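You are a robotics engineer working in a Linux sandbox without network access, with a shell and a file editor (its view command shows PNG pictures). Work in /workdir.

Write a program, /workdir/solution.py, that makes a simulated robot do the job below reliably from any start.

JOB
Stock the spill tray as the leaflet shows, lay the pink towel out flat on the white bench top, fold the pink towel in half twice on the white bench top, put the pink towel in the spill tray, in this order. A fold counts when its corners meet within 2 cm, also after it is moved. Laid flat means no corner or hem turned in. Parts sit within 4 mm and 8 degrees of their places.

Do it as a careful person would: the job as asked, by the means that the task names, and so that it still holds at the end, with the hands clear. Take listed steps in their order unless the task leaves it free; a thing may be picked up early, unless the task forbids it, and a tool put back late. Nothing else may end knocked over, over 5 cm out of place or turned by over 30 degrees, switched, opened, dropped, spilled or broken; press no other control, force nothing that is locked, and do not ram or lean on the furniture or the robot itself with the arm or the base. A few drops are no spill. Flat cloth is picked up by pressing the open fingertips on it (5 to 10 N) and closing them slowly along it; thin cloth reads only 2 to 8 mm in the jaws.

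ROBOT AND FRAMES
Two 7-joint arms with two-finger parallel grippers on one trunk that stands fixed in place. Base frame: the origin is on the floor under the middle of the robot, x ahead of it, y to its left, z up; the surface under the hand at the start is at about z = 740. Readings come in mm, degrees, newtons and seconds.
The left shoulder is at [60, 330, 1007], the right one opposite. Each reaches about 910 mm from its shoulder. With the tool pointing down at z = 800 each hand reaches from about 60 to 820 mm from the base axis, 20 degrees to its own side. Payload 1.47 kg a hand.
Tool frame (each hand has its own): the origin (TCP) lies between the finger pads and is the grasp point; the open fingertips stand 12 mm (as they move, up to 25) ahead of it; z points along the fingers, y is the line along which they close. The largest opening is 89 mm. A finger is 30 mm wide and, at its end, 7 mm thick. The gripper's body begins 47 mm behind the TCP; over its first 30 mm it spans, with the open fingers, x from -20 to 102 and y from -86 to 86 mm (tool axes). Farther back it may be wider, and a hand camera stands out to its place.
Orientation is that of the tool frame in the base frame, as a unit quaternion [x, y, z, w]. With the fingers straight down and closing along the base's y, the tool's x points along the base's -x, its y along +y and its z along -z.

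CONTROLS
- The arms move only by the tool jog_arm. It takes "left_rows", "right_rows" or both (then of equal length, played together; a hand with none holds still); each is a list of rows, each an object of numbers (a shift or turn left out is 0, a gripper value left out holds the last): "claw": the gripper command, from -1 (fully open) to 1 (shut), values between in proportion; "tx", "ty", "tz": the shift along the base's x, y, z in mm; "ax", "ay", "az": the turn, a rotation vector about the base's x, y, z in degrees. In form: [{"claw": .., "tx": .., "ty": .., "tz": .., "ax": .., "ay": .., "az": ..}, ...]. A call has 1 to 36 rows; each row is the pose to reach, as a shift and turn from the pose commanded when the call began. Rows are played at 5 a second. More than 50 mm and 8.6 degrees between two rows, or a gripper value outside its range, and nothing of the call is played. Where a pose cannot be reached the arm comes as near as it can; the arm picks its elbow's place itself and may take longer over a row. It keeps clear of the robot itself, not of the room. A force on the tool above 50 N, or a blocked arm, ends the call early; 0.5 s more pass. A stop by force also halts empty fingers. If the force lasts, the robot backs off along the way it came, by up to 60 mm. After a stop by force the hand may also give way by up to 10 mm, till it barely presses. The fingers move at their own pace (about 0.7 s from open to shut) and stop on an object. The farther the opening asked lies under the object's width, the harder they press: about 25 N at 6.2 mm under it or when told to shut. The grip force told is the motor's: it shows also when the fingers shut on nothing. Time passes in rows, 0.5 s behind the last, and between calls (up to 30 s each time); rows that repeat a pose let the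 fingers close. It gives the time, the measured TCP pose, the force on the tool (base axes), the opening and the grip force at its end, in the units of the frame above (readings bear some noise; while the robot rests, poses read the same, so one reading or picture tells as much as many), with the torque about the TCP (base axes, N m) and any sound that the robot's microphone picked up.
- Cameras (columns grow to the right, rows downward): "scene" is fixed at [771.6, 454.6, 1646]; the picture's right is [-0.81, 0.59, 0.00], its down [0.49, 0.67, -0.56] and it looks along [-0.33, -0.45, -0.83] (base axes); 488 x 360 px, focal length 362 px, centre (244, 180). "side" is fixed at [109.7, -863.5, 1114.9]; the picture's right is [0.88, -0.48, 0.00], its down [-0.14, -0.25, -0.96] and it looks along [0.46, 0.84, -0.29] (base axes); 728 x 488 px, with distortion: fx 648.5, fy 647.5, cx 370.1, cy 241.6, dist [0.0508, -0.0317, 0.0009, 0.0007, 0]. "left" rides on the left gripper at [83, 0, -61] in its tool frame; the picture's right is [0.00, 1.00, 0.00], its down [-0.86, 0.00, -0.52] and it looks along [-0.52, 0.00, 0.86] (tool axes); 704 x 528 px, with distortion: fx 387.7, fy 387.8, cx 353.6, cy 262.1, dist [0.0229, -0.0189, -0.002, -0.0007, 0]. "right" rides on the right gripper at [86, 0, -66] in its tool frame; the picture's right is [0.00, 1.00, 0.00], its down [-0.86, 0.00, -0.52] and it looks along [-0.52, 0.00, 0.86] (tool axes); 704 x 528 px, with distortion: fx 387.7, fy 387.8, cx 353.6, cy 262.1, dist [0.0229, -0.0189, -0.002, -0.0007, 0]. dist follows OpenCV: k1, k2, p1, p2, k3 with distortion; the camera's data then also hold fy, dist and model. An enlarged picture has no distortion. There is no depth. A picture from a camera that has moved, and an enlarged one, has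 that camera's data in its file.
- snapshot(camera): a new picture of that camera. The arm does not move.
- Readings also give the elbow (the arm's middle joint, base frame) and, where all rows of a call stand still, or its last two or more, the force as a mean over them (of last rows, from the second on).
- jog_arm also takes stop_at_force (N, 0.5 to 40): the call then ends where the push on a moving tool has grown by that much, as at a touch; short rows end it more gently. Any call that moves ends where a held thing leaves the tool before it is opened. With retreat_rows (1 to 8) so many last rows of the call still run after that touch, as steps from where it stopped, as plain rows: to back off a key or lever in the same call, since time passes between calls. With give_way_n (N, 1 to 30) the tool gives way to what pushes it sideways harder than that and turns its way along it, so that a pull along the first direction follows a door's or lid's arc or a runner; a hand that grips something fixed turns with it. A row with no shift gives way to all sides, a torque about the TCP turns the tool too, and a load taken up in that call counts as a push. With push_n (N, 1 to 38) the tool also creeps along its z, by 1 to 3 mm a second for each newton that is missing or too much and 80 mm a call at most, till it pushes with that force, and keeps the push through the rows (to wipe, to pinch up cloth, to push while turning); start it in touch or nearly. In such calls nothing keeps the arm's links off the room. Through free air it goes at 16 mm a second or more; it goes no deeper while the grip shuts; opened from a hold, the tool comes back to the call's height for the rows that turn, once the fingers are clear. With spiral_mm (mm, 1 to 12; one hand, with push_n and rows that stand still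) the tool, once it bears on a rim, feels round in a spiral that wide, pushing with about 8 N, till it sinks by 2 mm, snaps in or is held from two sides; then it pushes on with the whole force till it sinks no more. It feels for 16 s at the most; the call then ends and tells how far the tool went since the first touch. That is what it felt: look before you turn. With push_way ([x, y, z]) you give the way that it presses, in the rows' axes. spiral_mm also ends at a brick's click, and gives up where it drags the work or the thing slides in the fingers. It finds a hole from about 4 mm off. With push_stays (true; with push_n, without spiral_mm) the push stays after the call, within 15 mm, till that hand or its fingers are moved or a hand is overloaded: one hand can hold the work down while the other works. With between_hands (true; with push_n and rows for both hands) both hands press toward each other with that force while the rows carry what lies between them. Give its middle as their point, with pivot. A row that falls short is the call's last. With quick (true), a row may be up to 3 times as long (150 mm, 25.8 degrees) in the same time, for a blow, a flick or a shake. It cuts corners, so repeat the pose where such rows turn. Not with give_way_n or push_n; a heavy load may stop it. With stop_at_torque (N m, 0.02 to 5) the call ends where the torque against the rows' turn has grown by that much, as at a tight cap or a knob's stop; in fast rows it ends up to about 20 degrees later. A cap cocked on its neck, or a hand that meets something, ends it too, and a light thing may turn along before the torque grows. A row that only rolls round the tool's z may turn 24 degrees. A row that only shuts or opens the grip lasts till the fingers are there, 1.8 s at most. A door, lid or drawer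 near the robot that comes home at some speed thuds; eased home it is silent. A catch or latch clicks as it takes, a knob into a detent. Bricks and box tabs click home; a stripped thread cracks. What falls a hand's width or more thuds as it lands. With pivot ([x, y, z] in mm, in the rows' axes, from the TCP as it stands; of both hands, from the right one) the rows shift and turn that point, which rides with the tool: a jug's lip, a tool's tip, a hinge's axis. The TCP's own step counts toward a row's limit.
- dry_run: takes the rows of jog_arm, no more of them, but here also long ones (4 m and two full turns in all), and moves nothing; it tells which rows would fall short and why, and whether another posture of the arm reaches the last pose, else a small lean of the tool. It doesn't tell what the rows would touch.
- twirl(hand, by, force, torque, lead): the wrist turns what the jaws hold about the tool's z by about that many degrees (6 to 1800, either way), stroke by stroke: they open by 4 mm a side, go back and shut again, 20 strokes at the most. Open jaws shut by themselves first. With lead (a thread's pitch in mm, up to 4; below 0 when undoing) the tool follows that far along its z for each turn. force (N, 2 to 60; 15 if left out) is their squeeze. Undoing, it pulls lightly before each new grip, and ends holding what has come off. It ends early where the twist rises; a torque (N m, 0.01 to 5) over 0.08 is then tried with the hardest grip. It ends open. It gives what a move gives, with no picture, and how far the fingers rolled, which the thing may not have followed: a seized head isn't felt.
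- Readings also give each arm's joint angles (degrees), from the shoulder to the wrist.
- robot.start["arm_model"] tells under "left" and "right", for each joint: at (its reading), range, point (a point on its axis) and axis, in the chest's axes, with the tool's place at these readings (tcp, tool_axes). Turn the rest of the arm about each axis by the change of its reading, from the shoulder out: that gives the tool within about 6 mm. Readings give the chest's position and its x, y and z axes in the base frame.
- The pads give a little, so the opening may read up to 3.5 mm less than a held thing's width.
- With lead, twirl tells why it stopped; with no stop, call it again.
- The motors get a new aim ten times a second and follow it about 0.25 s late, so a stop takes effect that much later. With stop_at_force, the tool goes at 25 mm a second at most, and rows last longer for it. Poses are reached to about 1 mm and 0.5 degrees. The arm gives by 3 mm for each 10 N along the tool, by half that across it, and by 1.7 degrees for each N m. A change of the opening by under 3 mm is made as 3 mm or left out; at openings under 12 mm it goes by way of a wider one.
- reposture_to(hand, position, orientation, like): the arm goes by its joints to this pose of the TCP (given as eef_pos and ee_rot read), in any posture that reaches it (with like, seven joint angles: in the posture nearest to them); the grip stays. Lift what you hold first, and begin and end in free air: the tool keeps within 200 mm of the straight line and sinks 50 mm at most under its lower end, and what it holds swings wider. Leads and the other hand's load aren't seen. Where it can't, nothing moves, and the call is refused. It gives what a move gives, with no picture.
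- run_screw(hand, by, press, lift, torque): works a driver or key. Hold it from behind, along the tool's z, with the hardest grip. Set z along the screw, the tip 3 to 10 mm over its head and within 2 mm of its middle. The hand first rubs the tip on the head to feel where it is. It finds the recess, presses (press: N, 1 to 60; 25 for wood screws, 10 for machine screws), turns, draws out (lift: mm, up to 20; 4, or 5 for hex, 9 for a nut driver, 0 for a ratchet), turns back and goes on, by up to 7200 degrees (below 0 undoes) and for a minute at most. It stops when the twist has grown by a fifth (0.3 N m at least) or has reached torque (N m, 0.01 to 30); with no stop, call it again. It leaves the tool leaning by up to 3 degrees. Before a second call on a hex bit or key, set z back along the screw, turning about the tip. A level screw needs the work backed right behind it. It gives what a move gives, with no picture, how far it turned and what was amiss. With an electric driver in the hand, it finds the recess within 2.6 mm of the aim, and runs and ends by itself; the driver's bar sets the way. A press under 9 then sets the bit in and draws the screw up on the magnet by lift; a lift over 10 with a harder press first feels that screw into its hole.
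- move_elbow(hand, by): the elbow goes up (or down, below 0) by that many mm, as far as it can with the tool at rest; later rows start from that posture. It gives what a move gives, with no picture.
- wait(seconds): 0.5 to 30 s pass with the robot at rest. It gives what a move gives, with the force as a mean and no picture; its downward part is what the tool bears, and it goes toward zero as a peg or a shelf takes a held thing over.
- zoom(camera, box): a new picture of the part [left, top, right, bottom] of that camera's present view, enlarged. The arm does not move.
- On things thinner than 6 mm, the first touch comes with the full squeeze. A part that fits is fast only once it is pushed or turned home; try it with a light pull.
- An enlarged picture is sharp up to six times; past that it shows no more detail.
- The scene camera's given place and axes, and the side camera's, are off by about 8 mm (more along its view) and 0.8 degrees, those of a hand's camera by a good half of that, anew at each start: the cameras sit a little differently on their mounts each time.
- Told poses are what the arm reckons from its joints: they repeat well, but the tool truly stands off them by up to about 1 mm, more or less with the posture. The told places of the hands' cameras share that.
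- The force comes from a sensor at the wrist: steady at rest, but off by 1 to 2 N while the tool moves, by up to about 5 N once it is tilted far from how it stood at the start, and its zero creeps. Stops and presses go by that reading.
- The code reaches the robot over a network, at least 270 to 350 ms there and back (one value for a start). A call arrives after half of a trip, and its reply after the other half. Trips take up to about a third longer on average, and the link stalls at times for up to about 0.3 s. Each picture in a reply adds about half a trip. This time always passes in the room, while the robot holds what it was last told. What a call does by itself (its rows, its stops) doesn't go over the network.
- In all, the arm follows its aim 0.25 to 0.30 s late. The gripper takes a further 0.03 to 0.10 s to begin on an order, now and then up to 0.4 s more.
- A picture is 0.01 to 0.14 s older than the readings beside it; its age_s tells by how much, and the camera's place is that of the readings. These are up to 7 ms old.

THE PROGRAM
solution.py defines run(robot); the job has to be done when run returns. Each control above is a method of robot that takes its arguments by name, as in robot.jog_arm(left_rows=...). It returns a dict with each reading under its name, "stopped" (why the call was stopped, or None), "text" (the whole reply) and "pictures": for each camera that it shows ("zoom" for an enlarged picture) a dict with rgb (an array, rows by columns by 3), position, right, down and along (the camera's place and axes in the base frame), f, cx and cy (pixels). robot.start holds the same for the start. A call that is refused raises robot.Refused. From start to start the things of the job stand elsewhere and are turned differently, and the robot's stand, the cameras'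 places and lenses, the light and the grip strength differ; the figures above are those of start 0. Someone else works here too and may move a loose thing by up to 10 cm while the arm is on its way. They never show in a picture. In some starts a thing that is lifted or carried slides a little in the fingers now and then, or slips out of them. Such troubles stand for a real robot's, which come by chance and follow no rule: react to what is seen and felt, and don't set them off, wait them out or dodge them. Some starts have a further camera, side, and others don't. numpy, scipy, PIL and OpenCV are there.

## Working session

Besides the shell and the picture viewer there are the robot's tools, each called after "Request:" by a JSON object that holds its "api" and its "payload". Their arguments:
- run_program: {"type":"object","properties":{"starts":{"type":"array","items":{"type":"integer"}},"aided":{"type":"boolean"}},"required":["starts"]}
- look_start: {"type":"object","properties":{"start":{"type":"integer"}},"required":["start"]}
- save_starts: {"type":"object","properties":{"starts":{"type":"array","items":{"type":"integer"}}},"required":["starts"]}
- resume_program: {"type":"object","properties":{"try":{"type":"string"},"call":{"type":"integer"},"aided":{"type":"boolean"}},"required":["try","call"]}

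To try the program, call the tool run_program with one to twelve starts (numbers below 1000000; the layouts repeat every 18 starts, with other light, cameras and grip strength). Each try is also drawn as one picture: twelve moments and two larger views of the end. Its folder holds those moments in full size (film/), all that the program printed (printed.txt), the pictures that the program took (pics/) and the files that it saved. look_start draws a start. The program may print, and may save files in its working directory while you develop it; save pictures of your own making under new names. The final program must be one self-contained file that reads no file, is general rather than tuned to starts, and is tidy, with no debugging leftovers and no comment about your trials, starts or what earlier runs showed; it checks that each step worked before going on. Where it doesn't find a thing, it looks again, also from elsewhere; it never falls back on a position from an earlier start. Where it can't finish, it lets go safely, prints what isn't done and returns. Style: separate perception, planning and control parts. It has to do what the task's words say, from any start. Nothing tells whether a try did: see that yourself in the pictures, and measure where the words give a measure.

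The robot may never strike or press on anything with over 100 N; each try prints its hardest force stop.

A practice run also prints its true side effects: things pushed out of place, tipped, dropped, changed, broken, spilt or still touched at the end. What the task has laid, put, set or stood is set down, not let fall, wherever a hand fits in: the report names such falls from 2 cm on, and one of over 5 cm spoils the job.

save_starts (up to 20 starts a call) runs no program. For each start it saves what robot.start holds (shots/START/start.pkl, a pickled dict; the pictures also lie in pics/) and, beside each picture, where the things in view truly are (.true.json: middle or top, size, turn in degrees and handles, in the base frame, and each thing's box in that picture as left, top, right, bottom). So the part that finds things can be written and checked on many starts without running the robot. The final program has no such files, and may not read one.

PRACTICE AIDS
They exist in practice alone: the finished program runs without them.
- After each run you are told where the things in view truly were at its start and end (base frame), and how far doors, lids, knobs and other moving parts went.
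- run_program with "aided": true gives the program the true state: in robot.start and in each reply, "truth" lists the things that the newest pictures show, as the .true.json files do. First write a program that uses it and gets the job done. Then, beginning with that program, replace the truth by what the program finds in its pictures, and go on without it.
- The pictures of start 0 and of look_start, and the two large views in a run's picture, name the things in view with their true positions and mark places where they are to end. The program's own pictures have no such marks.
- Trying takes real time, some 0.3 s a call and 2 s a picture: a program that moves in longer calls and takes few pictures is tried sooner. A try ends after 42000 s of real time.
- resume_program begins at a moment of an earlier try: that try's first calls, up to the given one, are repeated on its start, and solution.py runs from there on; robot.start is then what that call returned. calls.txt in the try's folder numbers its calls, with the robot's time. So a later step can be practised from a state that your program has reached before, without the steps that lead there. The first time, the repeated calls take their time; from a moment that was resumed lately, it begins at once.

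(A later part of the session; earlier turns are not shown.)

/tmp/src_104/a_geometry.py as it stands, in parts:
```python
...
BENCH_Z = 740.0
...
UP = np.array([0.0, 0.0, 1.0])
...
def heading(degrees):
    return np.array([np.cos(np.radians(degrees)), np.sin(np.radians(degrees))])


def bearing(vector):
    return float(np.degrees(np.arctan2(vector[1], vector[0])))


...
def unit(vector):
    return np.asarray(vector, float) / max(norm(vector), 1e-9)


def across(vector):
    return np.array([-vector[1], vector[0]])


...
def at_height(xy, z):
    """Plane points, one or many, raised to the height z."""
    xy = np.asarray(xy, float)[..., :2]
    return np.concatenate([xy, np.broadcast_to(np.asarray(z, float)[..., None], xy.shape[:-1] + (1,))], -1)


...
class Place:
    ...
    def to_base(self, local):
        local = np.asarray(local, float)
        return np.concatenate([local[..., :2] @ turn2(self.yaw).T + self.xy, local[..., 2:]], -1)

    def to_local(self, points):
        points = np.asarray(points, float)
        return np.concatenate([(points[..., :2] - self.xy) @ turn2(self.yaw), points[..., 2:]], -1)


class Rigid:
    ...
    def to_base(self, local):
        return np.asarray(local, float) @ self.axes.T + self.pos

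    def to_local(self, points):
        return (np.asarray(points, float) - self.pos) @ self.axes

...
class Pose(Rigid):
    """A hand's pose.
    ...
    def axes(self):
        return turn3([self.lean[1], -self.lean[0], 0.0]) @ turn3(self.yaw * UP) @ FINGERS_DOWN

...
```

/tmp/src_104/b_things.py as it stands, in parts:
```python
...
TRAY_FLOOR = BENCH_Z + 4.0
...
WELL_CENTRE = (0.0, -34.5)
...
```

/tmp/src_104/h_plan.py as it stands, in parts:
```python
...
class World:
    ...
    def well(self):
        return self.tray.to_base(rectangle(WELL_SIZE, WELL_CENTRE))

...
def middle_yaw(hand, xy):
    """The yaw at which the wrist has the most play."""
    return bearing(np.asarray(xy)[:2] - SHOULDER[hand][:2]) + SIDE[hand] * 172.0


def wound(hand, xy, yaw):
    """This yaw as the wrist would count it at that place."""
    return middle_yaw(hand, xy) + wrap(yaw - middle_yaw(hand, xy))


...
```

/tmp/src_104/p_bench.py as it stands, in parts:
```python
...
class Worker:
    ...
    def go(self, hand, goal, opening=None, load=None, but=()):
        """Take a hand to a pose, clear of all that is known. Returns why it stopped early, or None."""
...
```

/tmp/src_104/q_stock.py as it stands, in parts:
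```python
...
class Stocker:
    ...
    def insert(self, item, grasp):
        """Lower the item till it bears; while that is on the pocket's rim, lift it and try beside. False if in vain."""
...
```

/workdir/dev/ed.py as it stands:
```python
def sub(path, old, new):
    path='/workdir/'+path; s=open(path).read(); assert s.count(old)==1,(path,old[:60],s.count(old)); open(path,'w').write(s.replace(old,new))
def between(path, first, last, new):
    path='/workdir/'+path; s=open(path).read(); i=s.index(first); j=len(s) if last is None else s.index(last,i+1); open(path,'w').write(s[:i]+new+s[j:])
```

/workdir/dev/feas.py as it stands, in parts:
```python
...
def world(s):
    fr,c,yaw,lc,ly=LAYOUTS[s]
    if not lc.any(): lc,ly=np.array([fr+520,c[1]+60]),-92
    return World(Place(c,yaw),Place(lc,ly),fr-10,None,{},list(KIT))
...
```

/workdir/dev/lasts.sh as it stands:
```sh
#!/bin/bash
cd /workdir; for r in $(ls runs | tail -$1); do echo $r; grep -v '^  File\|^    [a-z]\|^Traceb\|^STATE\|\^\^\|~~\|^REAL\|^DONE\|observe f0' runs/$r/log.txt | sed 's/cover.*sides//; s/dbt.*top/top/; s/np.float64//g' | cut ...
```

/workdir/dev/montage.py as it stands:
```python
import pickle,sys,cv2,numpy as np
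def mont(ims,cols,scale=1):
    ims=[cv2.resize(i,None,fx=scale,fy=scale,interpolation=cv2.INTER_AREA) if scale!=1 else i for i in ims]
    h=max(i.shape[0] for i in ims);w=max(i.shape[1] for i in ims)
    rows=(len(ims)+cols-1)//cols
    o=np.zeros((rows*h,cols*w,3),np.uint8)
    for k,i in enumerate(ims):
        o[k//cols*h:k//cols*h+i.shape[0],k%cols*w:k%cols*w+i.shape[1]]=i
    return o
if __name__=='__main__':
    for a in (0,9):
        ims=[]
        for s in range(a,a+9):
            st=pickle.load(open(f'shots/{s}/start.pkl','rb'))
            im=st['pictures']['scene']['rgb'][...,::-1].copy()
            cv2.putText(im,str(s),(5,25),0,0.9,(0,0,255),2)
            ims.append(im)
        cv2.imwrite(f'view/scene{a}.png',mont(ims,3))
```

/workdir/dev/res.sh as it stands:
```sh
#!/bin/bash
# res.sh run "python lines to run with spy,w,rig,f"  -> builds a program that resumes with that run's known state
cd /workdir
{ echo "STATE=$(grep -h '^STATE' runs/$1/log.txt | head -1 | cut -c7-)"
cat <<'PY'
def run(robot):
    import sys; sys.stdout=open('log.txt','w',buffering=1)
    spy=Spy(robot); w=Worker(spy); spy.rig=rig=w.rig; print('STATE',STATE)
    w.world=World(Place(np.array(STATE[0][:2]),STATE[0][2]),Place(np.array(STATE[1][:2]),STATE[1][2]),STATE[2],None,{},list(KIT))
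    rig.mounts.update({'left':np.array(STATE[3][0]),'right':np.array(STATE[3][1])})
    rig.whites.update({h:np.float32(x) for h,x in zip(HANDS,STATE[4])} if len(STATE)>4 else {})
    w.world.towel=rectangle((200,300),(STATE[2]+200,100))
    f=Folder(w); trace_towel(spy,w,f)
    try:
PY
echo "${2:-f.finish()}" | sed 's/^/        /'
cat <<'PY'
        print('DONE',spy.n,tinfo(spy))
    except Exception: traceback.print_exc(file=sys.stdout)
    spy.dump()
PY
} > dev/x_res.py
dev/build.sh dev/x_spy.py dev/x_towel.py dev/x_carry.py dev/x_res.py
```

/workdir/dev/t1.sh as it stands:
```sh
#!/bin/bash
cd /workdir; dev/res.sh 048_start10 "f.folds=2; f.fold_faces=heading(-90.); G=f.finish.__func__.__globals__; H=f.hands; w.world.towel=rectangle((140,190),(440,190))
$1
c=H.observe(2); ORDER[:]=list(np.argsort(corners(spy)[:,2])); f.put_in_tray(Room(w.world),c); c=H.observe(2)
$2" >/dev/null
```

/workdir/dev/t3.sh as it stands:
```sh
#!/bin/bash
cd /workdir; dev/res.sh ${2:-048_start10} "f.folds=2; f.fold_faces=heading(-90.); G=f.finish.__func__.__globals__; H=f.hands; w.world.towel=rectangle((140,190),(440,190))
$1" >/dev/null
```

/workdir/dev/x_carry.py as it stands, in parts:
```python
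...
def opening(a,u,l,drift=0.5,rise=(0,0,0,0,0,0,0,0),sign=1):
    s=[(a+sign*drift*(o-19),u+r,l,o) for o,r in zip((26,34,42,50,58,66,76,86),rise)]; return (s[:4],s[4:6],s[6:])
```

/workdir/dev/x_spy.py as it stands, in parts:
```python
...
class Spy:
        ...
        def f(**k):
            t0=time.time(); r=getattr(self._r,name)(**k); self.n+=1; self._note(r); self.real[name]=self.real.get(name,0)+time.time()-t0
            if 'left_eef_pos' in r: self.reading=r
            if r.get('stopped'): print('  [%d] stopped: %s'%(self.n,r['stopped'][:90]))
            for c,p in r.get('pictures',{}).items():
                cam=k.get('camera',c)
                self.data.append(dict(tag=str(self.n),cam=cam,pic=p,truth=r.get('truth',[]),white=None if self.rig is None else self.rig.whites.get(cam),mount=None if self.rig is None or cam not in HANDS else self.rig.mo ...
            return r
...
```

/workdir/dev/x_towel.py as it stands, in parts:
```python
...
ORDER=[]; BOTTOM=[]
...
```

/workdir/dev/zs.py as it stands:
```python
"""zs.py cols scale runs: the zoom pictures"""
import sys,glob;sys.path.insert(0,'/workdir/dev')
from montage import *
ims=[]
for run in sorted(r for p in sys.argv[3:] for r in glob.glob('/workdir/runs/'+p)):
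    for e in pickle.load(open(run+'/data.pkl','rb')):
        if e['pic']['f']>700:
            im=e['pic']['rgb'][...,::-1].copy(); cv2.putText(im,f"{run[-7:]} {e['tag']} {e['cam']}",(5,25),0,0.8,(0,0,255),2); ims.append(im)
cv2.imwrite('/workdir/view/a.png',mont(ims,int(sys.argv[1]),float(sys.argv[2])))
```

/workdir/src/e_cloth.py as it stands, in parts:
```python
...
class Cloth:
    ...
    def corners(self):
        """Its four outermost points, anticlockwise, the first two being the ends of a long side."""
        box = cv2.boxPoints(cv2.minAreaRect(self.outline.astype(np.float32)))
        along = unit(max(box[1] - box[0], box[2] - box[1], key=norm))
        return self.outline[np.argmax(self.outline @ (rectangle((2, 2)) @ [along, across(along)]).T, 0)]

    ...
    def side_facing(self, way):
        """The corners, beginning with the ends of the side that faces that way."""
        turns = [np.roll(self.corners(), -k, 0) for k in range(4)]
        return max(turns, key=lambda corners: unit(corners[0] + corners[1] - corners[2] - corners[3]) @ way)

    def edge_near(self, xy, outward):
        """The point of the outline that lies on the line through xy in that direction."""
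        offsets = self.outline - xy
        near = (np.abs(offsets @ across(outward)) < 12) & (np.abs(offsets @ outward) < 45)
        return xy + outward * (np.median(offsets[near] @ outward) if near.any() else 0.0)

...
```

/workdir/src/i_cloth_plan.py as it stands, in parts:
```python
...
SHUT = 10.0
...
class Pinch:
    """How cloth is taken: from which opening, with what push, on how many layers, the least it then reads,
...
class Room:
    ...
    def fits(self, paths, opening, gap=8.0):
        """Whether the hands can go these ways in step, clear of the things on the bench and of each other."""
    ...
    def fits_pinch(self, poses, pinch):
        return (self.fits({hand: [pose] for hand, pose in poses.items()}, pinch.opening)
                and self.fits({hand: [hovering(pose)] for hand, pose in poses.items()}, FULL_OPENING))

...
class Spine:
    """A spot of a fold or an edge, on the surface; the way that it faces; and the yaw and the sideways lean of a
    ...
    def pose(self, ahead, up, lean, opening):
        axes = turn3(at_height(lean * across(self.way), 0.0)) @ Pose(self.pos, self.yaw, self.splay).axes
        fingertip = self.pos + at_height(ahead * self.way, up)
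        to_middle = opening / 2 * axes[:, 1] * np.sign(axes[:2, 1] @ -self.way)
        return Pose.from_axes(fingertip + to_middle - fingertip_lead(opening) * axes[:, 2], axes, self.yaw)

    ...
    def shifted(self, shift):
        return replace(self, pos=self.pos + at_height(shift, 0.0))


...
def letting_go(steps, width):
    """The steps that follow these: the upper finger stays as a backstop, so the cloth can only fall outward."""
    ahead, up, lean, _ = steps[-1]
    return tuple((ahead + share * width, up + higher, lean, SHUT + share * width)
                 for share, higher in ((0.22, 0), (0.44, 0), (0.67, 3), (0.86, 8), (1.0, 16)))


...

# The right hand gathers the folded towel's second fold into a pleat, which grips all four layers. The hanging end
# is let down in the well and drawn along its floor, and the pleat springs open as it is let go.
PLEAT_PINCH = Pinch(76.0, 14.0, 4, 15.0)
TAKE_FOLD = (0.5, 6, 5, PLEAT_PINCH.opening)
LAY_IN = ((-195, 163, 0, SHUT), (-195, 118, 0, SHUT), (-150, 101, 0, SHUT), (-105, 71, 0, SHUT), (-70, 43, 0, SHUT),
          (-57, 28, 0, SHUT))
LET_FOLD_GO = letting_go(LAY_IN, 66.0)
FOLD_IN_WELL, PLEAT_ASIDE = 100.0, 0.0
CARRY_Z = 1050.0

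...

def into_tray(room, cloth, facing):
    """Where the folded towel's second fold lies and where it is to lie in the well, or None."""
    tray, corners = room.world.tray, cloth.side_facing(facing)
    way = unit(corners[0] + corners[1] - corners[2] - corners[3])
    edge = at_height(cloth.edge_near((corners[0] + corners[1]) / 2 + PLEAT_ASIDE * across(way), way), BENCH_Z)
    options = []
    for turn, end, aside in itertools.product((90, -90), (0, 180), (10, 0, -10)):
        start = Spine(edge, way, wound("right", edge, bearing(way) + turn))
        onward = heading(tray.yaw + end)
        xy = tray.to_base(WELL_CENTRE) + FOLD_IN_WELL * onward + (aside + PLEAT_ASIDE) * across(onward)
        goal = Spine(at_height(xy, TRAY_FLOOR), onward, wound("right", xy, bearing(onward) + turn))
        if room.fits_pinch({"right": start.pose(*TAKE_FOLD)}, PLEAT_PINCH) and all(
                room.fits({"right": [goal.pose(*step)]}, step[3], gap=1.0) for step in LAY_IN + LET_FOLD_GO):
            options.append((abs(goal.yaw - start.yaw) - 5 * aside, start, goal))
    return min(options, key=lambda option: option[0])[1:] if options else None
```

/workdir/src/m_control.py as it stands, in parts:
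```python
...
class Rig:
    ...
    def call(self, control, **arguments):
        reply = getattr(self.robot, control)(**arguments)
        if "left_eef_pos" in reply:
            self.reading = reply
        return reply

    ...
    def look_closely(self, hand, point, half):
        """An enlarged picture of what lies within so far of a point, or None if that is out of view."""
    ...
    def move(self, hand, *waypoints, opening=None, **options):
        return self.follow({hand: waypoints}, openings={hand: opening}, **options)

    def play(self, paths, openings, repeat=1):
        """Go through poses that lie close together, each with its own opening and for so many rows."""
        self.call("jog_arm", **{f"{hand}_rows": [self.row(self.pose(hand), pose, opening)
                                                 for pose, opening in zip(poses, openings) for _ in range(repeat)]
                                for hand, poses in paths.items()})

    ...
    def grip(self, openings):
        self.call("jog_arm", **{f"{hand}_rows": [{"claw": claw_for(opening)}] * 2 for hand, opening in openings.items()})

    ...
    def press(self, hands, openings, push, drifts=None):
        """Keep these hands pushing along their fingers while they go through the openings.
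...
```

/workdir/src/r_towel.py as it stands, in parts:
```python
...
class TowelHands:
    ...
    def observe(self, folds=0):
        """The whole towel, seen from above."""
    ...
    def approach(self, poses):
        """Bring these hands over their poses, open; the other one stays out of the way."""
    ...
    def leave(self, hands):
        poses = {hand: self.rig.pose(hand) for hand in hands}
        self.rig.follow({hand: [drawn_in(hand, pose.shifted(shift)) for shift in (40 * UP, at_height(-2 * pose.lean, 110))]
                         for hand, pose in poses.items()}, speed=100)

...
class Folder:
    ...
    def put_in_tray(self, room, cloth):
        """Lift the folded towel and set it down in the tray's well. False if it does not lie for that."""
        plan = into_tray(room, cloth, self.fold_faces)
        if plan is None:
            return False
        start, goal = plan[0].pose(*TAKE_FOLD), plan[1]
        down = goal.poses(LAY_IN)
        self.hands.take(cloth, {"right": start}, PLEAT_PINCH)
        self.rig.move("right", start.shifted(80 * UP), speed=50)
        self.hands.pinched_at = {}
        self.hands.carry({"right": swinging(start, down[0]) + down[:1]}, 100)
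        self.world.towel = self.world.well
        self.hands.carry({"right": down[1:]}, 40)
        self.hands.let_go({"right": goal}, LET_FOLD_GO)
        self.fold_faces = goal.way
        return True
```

View /workdir/view/a.png

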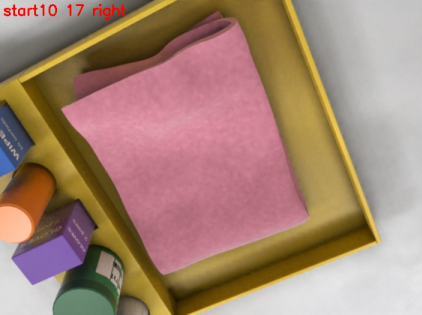

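```bash
cd /workdir && cat >> dev/x_carry.py <<'EOF'
def picks(spy,w,f,variants,lane=44):
    """(ahead,op,lean,push): pinch the open end, lift, report the corners in the tool (along the fingers from the tips, outward), put back"""
    H=f.hands; rig=w.rig
    for ahead,op,lean,push in variants:
        c=H.observe(2); ORDER[:]=ORDER or list(np.argsort(corners(spy)[:,2]))
        k=c.side_facing(-f.fold_faces); way=unit(k[0]+k[1]-k[2]-k[3]); xy=c.edge_near(k[1]-lane*across(way),way)
        yaw=min((wound('right',xy,bearing(way)+t) for t in(90,-90)),key=lambda y:abs(y-middle_yaw('right',xy)))
        sp=Spine(at_height(xy,740),way,yaw); p=sp.pose(ahead,6,lean,op); H.approach({'right':p})
        rig.move('right',p.shifted(40*UP),p.shifted(8*UP),opening=op,speed=100); rig.press(['right'],[op]*8+list(np.arange(op-4,11.9,-4))+[0.]*4,push); rig.grip({'right':0})
        q=rig.pose('right'); rig.move('right',q.shifted(40*UP),speed=50); rig.look_closely('right',rig.pose('right').to_base([20,0,15]),55); r=rig.pose('right'); L=r.to_local(corners(spy)[ORDER])
        print('   PICK',(ahead,op,lean,push),rig.opening('right'),'tip z',round(q.to_base([0,0,25])[2]-740),'along',(L[:,2]-25).round(),'out',(L[:,1]*np.sign(r.axes[:2,1]@way)).round())
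        rig.move('right',q.shifted(8*UP),speed=50); ops=list(np.linspace(22,70,8)); rig.play({'right':[q.shifted(at_height((o-16)*0.6*way,8+(o-16)*0.2)) for o in ops]},ops); H.leave(['right'])
    H.observe(2)
EOF
dev/t3.sh "picks(spy,w,f,((10,56,14,12),(14,56,25,12),(10,46,18,12),(22,66,35,10)))"
```

```text
(no output)
```

Request:
{"api": "resume_program", "payload": {"try": "098_start10", "call": 385, "aided": true}}

```text
start 10: the program ran to its end; ended at 893 s after 5 calls; force stops 0; side effects: none; picture: runs/121_start10/film.png
truly, at the start (base frame, mm): spill tray middle [552.0, -402.0, 756.0], turned 26.0 degrees; disinfectant bottle middle [763.0, 202.0, 796.0], turned -31.0 degrees; absorbent shaker middle [660.0, 171.0, 785.0], turned 12.0 degrees; glove pack middle [433.0, 369.0, 782.0], turned -27.0 degrees; waste bag roll middle [824.0, 286.0, 787.0], turned -118.0 degrees; wipe pack middle [688.0, 39.0, 777.0], turned -21.0 degrees; pink towel middle [449.0, -66.0, 760.0], its own corners [[476.0, -41.0, 743.0], [507.0, -177.0, 743.0], [361.0, -170.0, 743.0], [433.0, -14.0, 794.0]], 32% lying open; white bench top top [678.0, -130.0, 740.0], turned -90.0 degrees; spill tray top [566.0, -433.0, 744.0], turned 26.0 degrees
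truly, at the end (base frame, mm): spill tray middle [552.0, -402.0, 756.0], turned 26.0 degrees; disinfectant bottle middle [423.0, -354.0, 800.0], turned -64.0 degrees; absorbent shaker middle [472.0, -332.0, 789.0], turned -24.0 degrees; glove pack middle [517.0, -309.0, 786.0], turned -154.0 degrees; waste bag roll middle [554.0, -291.0, 791.0], turned -152.0 degrees; wipe pack middle [596.0, -272.0, 781.0], turned -65.0 degrees; pink towel middle [447.0, 193.0, 752.0], its own corners [[366.0, 269.0, 743.0], [368.0, 259.0, 768.0], [370.0, 272.0, 759.0], [365.0, 271.0, 749.0]], 26% lying open; white bench top top [678.0, -130.0, 740.0], turned -90.0 degrees; spill tray top [566.0, -433.0, 744.0], turned 26.0 degrees
```

```bash
cd /workdir && dev/lasts.sh 1;  python3 dev/zs.py 4 0.5 $(ls runs | tail -1)
```

```text
121_start10
  [2 t885] observe f2  [183 137 182 133] mis [ 5  9 11] top 772  REL [[2, 1], [3, -4], [-10, -2]] z[0, 6, 16, 25] max 13
<run_path>.MishapTraceback (most recent call last):
  File "/workdir/dev/zs.py", line 9, in <module>
    cv2.imwrite('/workdir/view/a.png',mont(ims,int(sys.argv[1]),float(sys.argv[2])))
                                      ~~~~^^^^^^^^^^^^^^^^^^^^^^^^^^^^^^^^^^^^^^^^^
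  File "/workdir/dev/montage.py", line 4, in mont
    h=max(i.shape[0] for i in ims);w=max(i.shape[1] for i in ims)
ValueError: max() iterable argument is empty
```

View /workdir/view/a.png

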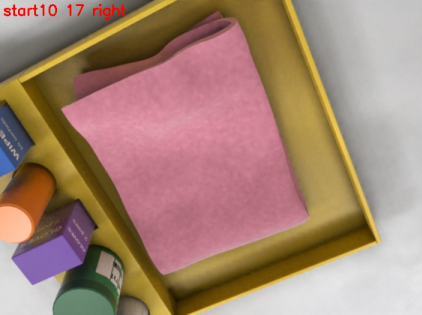

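```bash
cd /workdir && python3 - <<'EOF'
import sys; sys.path.insert(0,'/workdir/dev')
from ed import *
sub('dev/x_carry.py','''        k=c.side_facing(-f.fold_faces); way=unit(k[0]+k[1]-k[2]-k[3]); xy=c.edge_near(k[1]-lane*across(way),way)
''','''        k=c.side_facing(across(-f.fold_faces)); way=unit(k[0]+k[1]-k[2]-k[3]); xy=c.edge_near(k[0]+lane*across(way),way)
''')
EOF
dev/t3.sh "picks(spy,w,f,((10,56,14,12),(14,56,25,12),(10,46,18,12),(22,66,35,10)),55)"
```

```text
(no output)
```

Request:
{"api": "resume_program", "payload": {"try": "098_start10", "call": 385, "aided": true}}

```text
start 10: the program ran to its end; ended at 1030 s after 66 calls; force stops 0; side effects: none; picture: runs/122_start10/film.png
truly, at the start (base frame, mm): spill tray middle [552.0, -402.0, 756.0], turned 26.0 degrees; disinfectant bottle middle [763.0, 202.0, 796.0], turned -31.0 degrees; absorbent shaker middle [660.0, 171.0, 785.0], turned 12.0 degrees; glove pack middle [433.0, 369.0, 782.0], turned -27.0 degrees; waste bag roll middle [824.0, 286.0, 787.0], turned -118.0 degrees; wipe pack middle [688.0, 39.0, 777.0], turned -21.0 degrees; pink towel middle [449.0, -66.0, 760.0], its own corners [[476.0, -41.0, 743.0], [507.0, -177.0, 743.0], [361.0, -170.0, 743.0], [433.0, -14.0, 794.0]], 32% lying open; white bench top top [678.0, -130.0, 740.0], turned -90.0 degrees; spill tray top [566.0, -433.0, 744.0], turned 26.0 degrees
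truly, at the end (base frame, mm): spill tray middle [552.0, -402.0, 756.0], turned 26.0 degrees; disinfectant bottle middle [423.0, -354.0, 800.0], turned -64.0 degrees; absorbent shaker middle [472.0, -332.0, 789.0], turned -24.0 degrees; glove pack middle [517.0, -309.0, 786.0], turned -154.0 degrees; waste bag roll middle [554.0, -291.0, 791.0], turned -152.0 degrees; wipe pack middle [596.0, -272.0, 781.0], turned -65.0 degrees; pink towel middle [419.0, 198.0, 752.0], its own corners [[349.0, 274.0, 743.0], [332.0, 269.0, 760.0], [348.0, 285.0, 754.0], [347.0, 282.0, 748.0]], 28% lying open; white bench top top [678.0, -130.0, 740.0], turned -90.0 degrees; spill tray top [566.0, -433.0, 744.0], turned 26.0 degrees
```

```bash
cd /workdir && dev/lasts.sh 1;  python3 dev/zs.py 4 0.5 $(ls runs | tail -1)
```

```text
122_start10
  [2 t885] observe f2  [184 137 182 133] mis [ 5  9 10] top 772  REL [[2, 1], [3, -4], [-10, -2]] z[0, 6, 16, 25] max 13
  [7] press {'r': (15.6, (772.7), (11.18))}
   PICK (10, 56, 14, 12) 13.6 tip z 9 along [  1. -13. -31. -47.] out [18. 30. 13. -9.]
  [18 t921] observe f2  [167 139 185 141] mis [15 10 11] top 772  REL [[4, 3], [8, -2], [-5, 3]] z[0, 5, 11, 20] max 13
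  [23] press {'r': (9.2, (770.3), (11.17))}
   PICK (14, 56, 25, 12) 8.0 tip z 8 along [  6. -22. -23. -44.] out [41. 22. 12. -9.]
  [34 t961] observe f2  [166 141 184 145] mis [16  9 11] top 771  REL [[9, 4], [14, 0], [1, 8]] z[0, 4, 10, 18] max 15
  [39] press {'r': (8.8, (774.3), (10.63))}
   PICK (10, 46, 18, 12) 7.2 tip z 11 along [ -2.  -8. -13. -37.] out [16. 16.  8. -8.]
  [50 t994] observe f2  [169 141 183 150] mis [13 10 11] top 771  REL [[8, 3], [11, -1], [-3, 11]] z[0, 5, 11, 20] max 18
  [55] press {'r': (8.4, (768.8), (6.89))}
   PICK (22, 66, 35, 10) 7.6 tip z 8 along [ -2.  -6. -12. -38.] out [22. 21. 15. -1.]
  [66 t1029] observe f2  [168 141 183 156] mis [18 11 11] top 771  REL [[8, 2], [11, 1], [-5, 17]] z[0, 5, 11, 17] max 22Traceback (most recent call last):
  File "/workdir/dev/zs.py", line 9, in <module>
    cv2.imwrite('/workdir/view/a.png',mont(ims,int(sys.argv[1]),float(sys.argv[2])))
                                      ~~~~^^^^^^^^^^^^^^^^^^^^^^^^^^^^^^^^^^^^^^^^^
  File "/workdir/dev/montage.py", line 4, in mont
    h=max(i.shape[0] for i in ims);w=max(i.shape[1] for i in ims)
ValueError: max() iterable argument is empty
```

View /workdir/view/a.png

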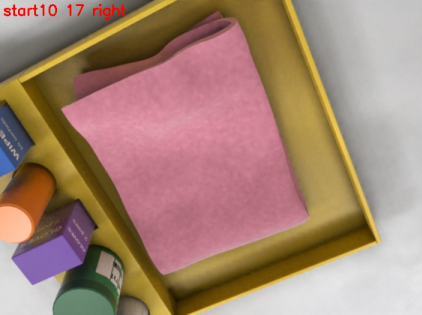

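```bash
cd /workdir && python3 - <<'EOF'
import sys; sys.path.insert(0,'/workdir/dev')
from ed import *
p='src/i_cloth_plan.py'
between(p,"# The right hand gathers the folded towel's second fold","CARRY_Z =",'''# The right hand takes all four layers by the folded towel's loose side, which keeps its corners together.
# The hanging folds are let down by the rack and drawn across the well.
SIDE_PINCH = Pinch(48.0, 12.0, 4, 6.5)
TAKE_SIDE, SIDE_LANE = (10, 6, 17, SIDE_PINCH.opening), 70.0
LAY_IN = ((-140, 150, 0, SHUT), (-140, 95, 0, SHUT), (-110, 80, 6, SHUT), (-72, 55, 14, SHUT), (-38, 32, 20, SHUT),
          (-24, 18, 20, SHUT))
LET_SIDE_GO = letting_go(LAY_IN, 36.0)
SIDE_IN_WELL = 60.0
''')
s=open('/workdir/'+p).read(); i=s.index('def into_tray')
open('/workdir/'+p,'w').write(s[:i]+'''def into_tray(room, cloth, way):
    """Where the folded towel's loose side, which faces that way, is taken and where it is to lie in the well; or None."""
    tray, corners = room.world.tray, cloth.side_facing(way)
    way, onward = unit(corners[0] + corners[1] - corners[2] - corners[3]), heading(tray.yaw - 90)
    edge = cloth.edge_near(corners[0] + SIDE_LANE * across(way), way)
    xy = tray.to_base(WELL_CENTRE) + SIDE_IN_WELL * onward + (edge - cloth.middle) @ across(way) * across(onward)
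    options = []
    for turn in (90, -90):
        start = Spine(at_height(edge, BENCH_Z), way, wound("right", edge, bearing(way) + turn))
        goal = Spine(at_height(xy, TRAY_FLOOR), onward, wound("right", xy, bearing(onward) + turn))
        if room.fits_pinch({"right": start.pose(*TAKE_SIDE)}, SIDE_PINCH) and all(
                room.fits({"right": [goal.pose(*step)]}, step[3], gap=1.0) for step in LAY_IN + LET_SIDE_GO):
            options.append((abs(goal.yaw - start.yaw), start, goal))
    return min(options, key=lambda option: option[0])[1:] if options else None
''')
p='src/r_towel.py'
sub(p,'into_tray(room, cloth, self.fold_faces)','into_tray(room, cloth, -across(self.fold_faces))')
sub(p,'TAKE_FOLD','TAKE_SIDE'); sub(p,'PLEAT_PINCH','SIDE_PINCH'); sub(p,'LET_FOLD_GO','LET_SIDE_GO'); sub(p,'self.fold_faces = goal.way','self.fold_faces = across(goal.way)')
EOF
dev/t1.sh "" "rig.look_closely('right',at_height(w.world.tray.to_base(WELL_CENTRE),750),130)"
```

```text
(no output)
```

Request:
{"api": "resume_program", "payload": {"try": "098_start10", "call": 385, "aided": true}}

```text
start 10: the program ran to its end; ended at 942 s after 20 calls; force stops 0; side effects: none; picture: runs/123_start10/film.png
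truly, at the start (base frame, mm): spill tray middle [552.0, -402.0, 756.0], turned 26.0 degrees; disinfectant bottle middle [763.0, 202.0, 796.0], turned -31.0 degrees; absorbent shaker middle [660.0, 171.0, 785.0], turned 12.0 degrees; glove pack middle [433.0, 369.0, 782.0], turned -27.0 degrees; waste bag roll middle [824.0, 286.0, 787.0], turned -118.0 degrees; wipe pack middle [688.0, 39.0, 777.0], turned -21.0 degrees; pink towel middle [449.0, -66.0, 760.0], its own corners [[476.0, -41.0, 743.0], [507.0, -177.0, 743.0], [361.0, -170.0, 743.0], [433.0, -14.0, 794.0]], 32% lying open; white bench top top [678.0, -130.0, 740.0], turned -90.0 degrees; spill tray top [566.0, -433.0, 744.0], turned 26.0 degrees
truly, at the end (base frame, mm): spill tray middle [552.0, -402.0, 756.0], turned 26.0 degrees; disinfectant bottle middle [423.0, -354.0, 800.0], turned -64.0 degrees; absorbent shaker middle [472.0, -332.0, 789.0], turned -24.0 degrees; glove pack middle [517.0, -309.0, 786.0], turned -154.0 degrees; waste bag roll middle [554.0, -291.0, 791.0], turned -152.0 degrees; wipe pack middle [596.0, -272.0, 781.0], turned -65.0 degrees; pink towel middle [552.0, -425.0, 759.0], its own corners [[530.0, -530.0, 747.0], [519.0, -527.0, 769.0], [504.0, -517.0, 758.0], [513.0, -524.0, 752.0]], 25% lying open; white bench top top [678.0, -130.0, 740.0], turned -90.0 degrees; spill tray top [566.0, -433.0, 744.0], turned 26.0 degrees; leaflet middle [870.0, -298.0, 873.0], turned -95.0 degrees
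```

```bash
cd /workdir && dev/lasts.sh 1;  python3 dev/zs.py 1 0.6 $(ls runs | tail -1) 2>&1 | tail -1
```

```text
123_start10
  [2 t885] observe f2  [183 137 182 133] mis [ 5  9 11] top 772  REL [[2, 1], [3, -4], [-10, -2]] z[0, 6, 16, 25] max 13
  [8] press {'r': (10.8, (772.9), (9.56))}
  [9] take {'right': '1@56'} {'r': 10.8}
  [13] before release [[12,-51,9],[-5,-62,29],[-12,-67,28],[-23,-56,57]] [-0.  2.  2.]
  [15] after release [[13,-51,4],[0,-64,9],[-10,-69,15],[5,-60,26]]
  [18 t939] observe f2  [147 131 178 134] mis [35 18  3] top 782  REL [[13, -13], [18, -23], [9, -7]] z[0, 5, 11, 22] max 29 well -3 [-13.  19.]
```

View /workdir/view/a.png

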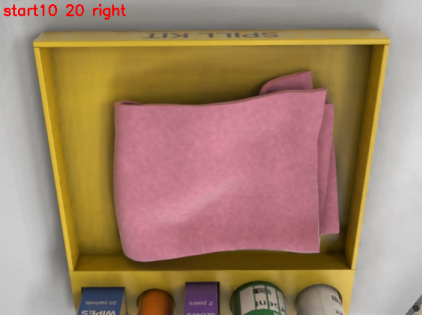

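```bash
cd /workdir && python3 - <<'EOF'
import sys; sys.path.insert(0,'/workdir/dev')
from ed import *
p='src/i_cloth_plan.py'
between(p,"# The right hand takes all four layers","CARRY_Z =",'''# The right hand gathers the folded towel's first fold into a pleat, which grips all four layers. The loose side,
# which hangs just below it, is let down in the well and drawn across it, and the pleat springs open as it is let go.
SIDE_PINCH = Pinch(76.0, 14.0, 4, 13.0)
TAKE_SIDE, SIDE_LANE = (0, 6, 3, SIDE_PINCH.opening), 50.0
LAY_IN = ((-150, 125, 0, SHUT), (-150, 68, 0, SHUT), (-120, 55, 0, SHUT), (-85, 38, 0, SHUT), (-57, 28, 0, SHUT))
LET_SIDE_GO = letting_go(LAY_IN, 60.0)
SIDE_IN_WELL = 80.0
''')
sub(p,'corners[0] + SIDE_LANE * across(way)','corners[1] - SIDE_LANE * across(way)')
p='src/r_towel.py'
sub(p,'-across(self.fold_faces))','across(self.fold_faces))')
sub(p,'self.fold_faces = across(goal.way)','self.fold_faces = -across(goal.way)')
EOF
grep -n "def in_reach" -A22 src/h_plan.py
dev/t1.sh "Room.fits_pinch=lambda *a:True" "rig.look_closely('right',at_height(w.world.tray.to_base(WELL_CENTRE),750),130)"
```

```text
103:def in_reach(hand, pose):
104-    fingers = pose.axes[:, 2]
105-    to_shoulder = SHOULDER[hand] - (pose.pos - WRIST_BEHIND_TCP * fingers)
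106-    along = to_shoulder @ fingers
107-    span = np.hypot(along, norm(to_shoulder - along * fingers) - WRIST_OFFSET)
108-    return ARM_SPAN[0] < span < ARM_SPAN[1]
109-
110-
111-def middle_yaw(hand, xy):
112-    """The yaw at which the wrist has the most play."""
113-    return bearing(np.asarray(xy)[:2] - SHOULDER[hand][:2]) + SIDE[hand] * 172.0
114-
115-
116-def wound(hand, xy, yaw):
117-    """This yaw as the wrist would count it at that place."""
118-    return middle_yaw(hand, xy) + wrap(yaw - middle_yaw(hand, xy))
119-
120-
121-def can_take(hand, pose):
122-    return in_reach(hand, pose) and abs(pose.yaw - middle_yaw(hand, pose.pos)) < 152.0
123-
124-
125-def route(hand, start, goal, world, opening, load=None, but=()):
```

Request:
{"api": "resume_program", "payload": {"try": "098_start10", "call": 385, "aided": true}}

```text
start 10: the program ran to its end; ended at 942 s after 20 calls; force stops 0; side effects: none; picture: runs/124_start10/film.png
truly, at the start (base frame, mm): spill tray middle [552.0, -402.0, 756.0], turned 26.0 degrees; disinfectant bottle middle [763.0, 202.0, 796.0], turned -31.0 degrees; absorbent shaker middle [660.0, 171.0, 785.0], turned 12.0 degrees; glove pack middle [433.0, 369.0, 782.0], turned -27.0 degrees; waste bag roll middle [824.0, 286.0, 787.0], turned -118.0 degrees; wipe pack middle [688.0, 39.0, 777.0], turned -21.0 degrees; pink towel middle [449.0, -66.0, 760.0], its own corners [[476.0, -41.0, 743.0], [507.0, -177.0, 743.0], [361.0, -170.0, 743.0], [433.0, -14.0, 794.0]], 32% lying open; white bench top top [678.0, -130.0, 740.0], turned -90.0 degrees; spill tray top [566.0, -433.0, 744.0], turned 26.0 degrees
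truly, at the end (base frame, mm): spill tray middle [552.0, -402.0, 756.0], turned 26.0 degrees; disinfectant bottle middle [423.0, -354.0, 800.0], turned -64.0 degrees; absorbent shaker middle [472.0, -332.0, 789.0], turned -24.0 degrees; glove pack middle [517.0, -309.0, 786.0], turned -154.0 degrees; waste bag roll middle [554.0, -291.0, 791.0], turned -152.0 degrees; wipe pack middle [596.0, -272.0, 781.0], turned -65.0 degrees; pink towel middle [574.0, -426.0, 764.0], its own corners [[645.0, -356.0, 747.0], [622.0, -354.0, 766.0], [637.0, -354.0, 761.0], [646.0, -361.0, 753.0]], 21% lying open; white bench top top [678.0, -130.0, 740.0], turned -90.0 degrees; spill tray top [566.0, -433.0, 744.0], turned 26.0 degrees; leaflet middle [870.0, -298.0, 873.0], turned -95.0 degrees
```

```bash
cd /workdir && dev/lasts.sh 1;  python3 dev/zs.py 1 0.6 $(ls runs | tail -1) 2>&1 | tail -1
```

```text
124_start10
  [2 t885] observe f2  [183 137 182 133] mis [ 5  9 11] top 772  REL [[2, 1], [3, -4], [-10, -2]] z[0, 6, 16, 25] max 13
  [8] press {'r': (17.2, (774.7), (12.69))}
  [9] take {'right': '1@105'} {'r': 17.2}
  [13] before release [[-117,62,4],[-113,60,10],[-124,54,17],[-129,40,23]] [ 0.  0. -0.]
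  [15] after release [[-115,62,4],[-110,61,10],[-120,56,18],[-126,42,23]]
  [18 t940] observe f2  [148 119 156 128] mis [34 13 49] top 801  REL [[-1, -5], [-6, 5], [-20, 12]] z[0, 6, 14, 19] max 25 well 13 [11. 12.]
```

View /workdir/view/a.png

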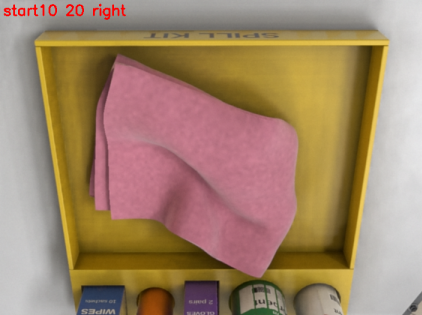

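```bash
cd /workdir && dev/t3.sh "setdown(spy,w,f,((105,160,0),(105,110,0),(60,95,-10),(15,68,-25),(-22,44,-40),(-38,32,-40)),opening(-38,32,-40,sign=-1,drift=0.38,rise=(2,5,7,10,12,15,18,22)),pics=False); rig.look_closely('right',at_height(w.world.tray.to_base(WELL_CENTRE),750),130)"
```

```text
(no output)
```

Request:
{"api": "resume_program", "payload": {"try": "117_start10", "call": 400, "aided": true}}

```text
start 10: the program ran to its end; ended at 953 s after 17 calls; force stops 0; side effects: none; picture: runs/125_start10/film.png
truly, at the start (base frame, mm): spill tray middle [552.0, -402.0, 756.0], turned 26.0 degrees; disinfectant bottle middle [763.0, 202.0, 796.0], turned -31.0 degrees; absorbent shaker middle [660.0, 171.0, 785.0], turned 12.0 degrees; glove pack middle [433.0, 369.0, 782.0], turned -27.0 degrees; waste bag roll middle [824.0, 286.0, 787.0], turned -118.0 degrees; wipe pack middle [688.0, 39.0, 777.0], turned -21.0 degrees; pink towel middle [449.0, -66.0, 760.0], its own corners [[476.0, -41.0, 743.0], [507.0, -177.0, 743.0], [361.0, -170.0, 743.0], [433.0, -14.0, 794.0]], 32% lying open; white bench top top [678.0, -130.0, 740.0], turned -90.0 degrees; spill tray top [566.0, -433.0, 744.0], turned 26.0 degrees
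truly, at the end (base frame, mm): spill tray middle [552.0, -402.0, 756.0], turned 26.0 degrees; disinfectant bottle middle [423.0, -354.0, 800.0], turned -64.0 degrees; absorbent shaker middle [472.0, -332.0, 789.0], turned -24.0 degrees; glove pack middle [517.0, -309.0, 786.0], turned -154.0 degrees; waste bag roll middle [554.0, -291.0, 791.0], turned -152.0 degrees; wipe pack middle [596.0, -272.0, 781.0], turned -65.0 degrees; pink towel middle [581.0, -414.0, 758.0], its own corners [[638.0, -320.0, 747.0], [629.0, -322.0, 781.0], [645.0, -328.0, 779.0], [647.0, -327.0, 774.0]], 25% lying open; white bench top top [678.0, -130.0, 740.0], turned -90.0 degrees; spill tray top [566.0, -433.0, 744.0], turned 26.0 degrees; leaflet middle [870.0, -298.0, 873.0], turned -95.0 degrees
```

```bash
cd /workdir && dev/lasts.sh 1; dev/t3.sh "pick(spy,w,f,ahead=3,op=58,lean=6,lane=55); setdown(spy,w,f,((105,175,0),(105,125,0),(60,108,0),(15,78,0),(-28,44,0),(-44,28,0)),opening(-44,28,0,sign=-1),aside=-14,pics=False); rig.look_closely('right',at_height(w.world.tray.to_base(WELL_CENTRE),750),130)"
```

```text
125_start10
   down [[-57,-67,43],[-49,-68,56],[-42,-63,65],[20,-61,62]] 16.0 0.5
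   (-49.78, 42, -40, 50) [[-108,-70,4],[-52,-57,73],[-41,-59,79],[-10,-66,72]] 49.6 0.6
   (-55.86, 47, -40, 66) [[-114,-70,4],[-119,-60,31],[-117,-60,36],[-105,-72,38]] 66.4 0.5
   (-63.46, 54, -40, 86) [[-114,-70,4],[-119,-60,31],[-117,-60,36],[-105,-72,38]] 85.6 0.6
  [14 t950] observe f2  [173 125 178 131] mis [13 11  6] top 784  REL [[5, -10], [3, -10], [-9, 2]] z[0, 27, 32, 34] max 18 well -7 [19. 12.]
   end [[-114,-70,4],[-119,-60,31],[-117,-60,36],[-105,-72,38]] 88.4 0.3
```

Request:
{"api": "resume_program", "payload": {"try": "098_start10", "call": 385, "aided": true}}

```text
start 10: the program ran to its end; ended at 895 s after 5 calls; force stops 0; side effects: none; picture: runs/126_start10/film.png
truly, at the start (base frame, mm): spill tray middle [552.0, -402.0, 756.0], turned 26.0 degrees; disinfectant bottle middle [763.0, 202.0, 796.0], turned -31.0 degrees; absorbent shaker middle [660.0, 171.0, 785.0], turned 12.0 degrees; glove pack middle [433.0, 369.0, 782.0], turned -27.0 degrees; waste bag roll middle [824.0, 286.0, 787.0], turned -118.0 degrees; wipe pack middle [688.0, 39.0, 777.0], turned -21.0 degrees; pink towel middle [449.0, -66.0, 760.0], its own corners [[476.0, -41.0, 743.0], [507.0, -177.0, 743.0], [361.0, -170.0, 743.0], [433.0, -14.0, 794.0]], 32% lying open; white bench top top [678.0, -130.0, 740.0], turned -90.0 degrees; spill tray top [566.0, -433.0, 744.0], turned 26.0 degrees
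truly, at the end (base frame, mm): spill tray middle [552.0, -402.0, 756.0], turned 26.0 degrees; disinfectant bottle middle [423.0, -354.0, 800.0], turned -64.0 degrees; absorbent shaker middle [472.0, -332.0, 789.0], turned -24.0 degrees; glove pack middle [517.0, -309.0, 786.0], turned -154.0 degrees; waste bag roll middle [554.0, -291.0, 791.0], turned -152.0 degrees; wipe pack middle [596.0, -272.0, 781.0], turned -65.0 degrees; pink towel middle [447.0, 193.0, 752.0], its own corners [[366.0, 269.0, 743.0], [368.0, 259.0, 768.0], [370.0, 272.0, 759.0], [365.0, 271.0, 749.0]], 26% lying open; white bench top top [678.0, -130.0, 740.0], turned -90.0 degrees; spill tray top [566.0, -433.0, 744.0], turned 26.0 degrees
```

```bash
cd /workdir && dev/lasts.sh 1;  python3 dev/zs.py 4 0.5 $(ls runs | tail -2) 2>&1 | tail -1
```

```text
126_start10
  [2 t885] observe f2  [183 137 182 133] mis [ 5  9 11] top 772  REL [[2, 1], [3, -4], [-10, -2]] z[0, 6, 16, 25] max 13
<run_path>.Mishap
```

```bash
cd /workdir && cat >> dev/x_carry.py <<'EOF'
def slide(spy,w,f,v):
    H=f.hands; rig=w.rig; c=H.observe(2); ORDER[:]=ORDER or list(np.argsort(corners(spy)[:,2])); p=Pose(at_height(c.middle,740+24+12+6),wound('right',c.middle,180))
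    H.approach({'right':p}); rig.move('right',p,speed=100); rig.press(['right'],[89]*6,4)
    rig.call('jog_arm',push_n=4,right_rows=[dict(tx=float(v[0]*s),ty=float(v[1]*s)) for s in np.linspace(0,1,13)[1:]]); H.leave(['right']); w.world.towel=w.world.towel+v
EOF
dev/t3.sh "slide(spy,w,f,(0,-70)); pick(spy,w,f,ahead=3,op=60,lean=6,lane=55); setdown(spy,w,f,((105,175,0),(105,120,0),(65,105,-10),(25,76,-22),(-12,46,-32),(-28,30,-32)),opening(-28,30,-32,sign=-1,drift=0.42,rise=(2,4,6,8,10,12,15,18)),aside=-14,pics=False); rig.look_closely('right',at_height(w.world.tray.to_base(WELL_CENTRE),750),130)"
```

```text
(no output)
```

Request:
{"api": "resume_program", "payload": {"try": "098_start10", "call": 385, "aided": true}}

```text
start 10: the program ran to its end; ended at 978 s after 43 calls; force stops 0; side effects: none; picture: runs/127_start10/film.png
truly, at the start (base frame, mm): spill tray middle [552.0, -402.0, 756.0], turned 26.0 degrees; disinfectant bottle middle [763.0, 202.0, 796.0], turned -31.0 degrees; absorbent shaker middle [660.0, 171.0, 785.0], turned 12.0 degrees; glove pack middle [433.0, 369.0, 782.0], turned -27.0 degrees; waste bag roll middle [824.0, 286.0, 787.0], turned -118.0 degrees; wipe pack middle [688.0, 39.0, 777.0], turned -21.0 degrees; pink towel middle [449.0, -66.0, 760.0], its own corners [[476.0, -41.0, 743.0], [507.0, -177.0, 743.0], [361.0, -170.0, 743.0], [433.0, -14.0, 794.0]], 32% lying open; white bench top top [678.0, -130.0, 740.0], turned -90.0 degrees; spill tray top [566.0, -433.0, 744.0], turned 26.0 degrees
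truly, at the end (base frame, mm): spill tray middle [552.0, -402.0, 756.0], turned 26.0 degrees; disinfectant bottle middle [423.0, -354.0, 800.0], turned -64.0 degrees; absorbent shaker middle [472.0, -332.0, 789.0], turned -24.0 degrees; glove pack middle [517.0, -309.0, 786.0], turned -154.0 degrees; waste bag roll middle [554.0, -291.0, 791.0], turned -152.0 degrees; wipe pack middle [596.0, -272.0, 781.0], turned -65.0 degrees; pink towel middle [553.0, -428.0, 756.0], its own corners [[607.0, -330.0, 747.0], [597.0, -335.0, 769.0], [610.0, -335.0, 759.0], [617.0, -330.0, 750.0]], 27% lying open; white bench top top [678.0, -130.0, 740.0], turned -90.0 degrees; spill tray top [566.0, -433.0, 744.0], turned 26.0 degrees; leaflet middle [870.0, -298.0, 873.0], turned -95.0 degrees
```

```bash
cd /workdir && dev/lasts.sh 1;  python3 dev/zs.py 4 0.5 125_start10 $(ls runs | tail -1) 2>&1 | tail -1
```

```text
127_start10
  [2 t885] observe f2  [183 137 182 133] mis [ 5  9 11] top 772  REL [[2, 1], [3, -4], [-10, -2]] z[0, 6, 16, 25] max 13
  [7] press {'r': (88.8, (770.8), (0.12))}
  [13 t911] observe f2  [184 136 183 133] mis [ 5  9 10] top 772  REL [[2, 1], [3, -3], [-10, -1]] z[0, 6, 15, 25] max 13
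   over [[-3,61,0],[-1,61,6],[-1,57,15],[-13,61,25]]
  [18] press {'r': (14.4, (775.1), (12.52))}
  [19] take {'right': '2@62'} {'r': 14.4}
   lifted [[2,48,63],[3,50,70],[1,47,91],[-34,54,113]] 13.6 65.10000000000002
   HANGING at call 24
   down [[-59,-62,42],[-55,-57,54],[-34,-61,70],[3,-72,61]] 12.8 0.3
   (-41.019999999999996, 38, -32, 50) [[-82,-74,4],[-91,-70,7],[-82,-69,16],[-70,-74,26]] 50.0 0.6
   (-47.739999999999995, 42, -32, 66) [[-82,-74,4],[-91,-70,7],[-82,-69,16],[-70,-74,26]] 66.0 0.5
   (-56.14, 48, -32, 86) [[-82,-74,4],[-91,-70,7],[-82,-69,16],[-70,-74,26]] 86.0 0.4
  [38 t975] observe f2  [177 123 197 137] mis [15  8  4] top 777  REL [[9, -4], [1, -6], [-11, 0]] z[0, 3, 12, 22] max 20 well -10 [-11.  11.]
   end [[-82,-74,4],[-91,-70,7],[-82,-69,16],[-70,-74,26]] 88.8 0.3
```

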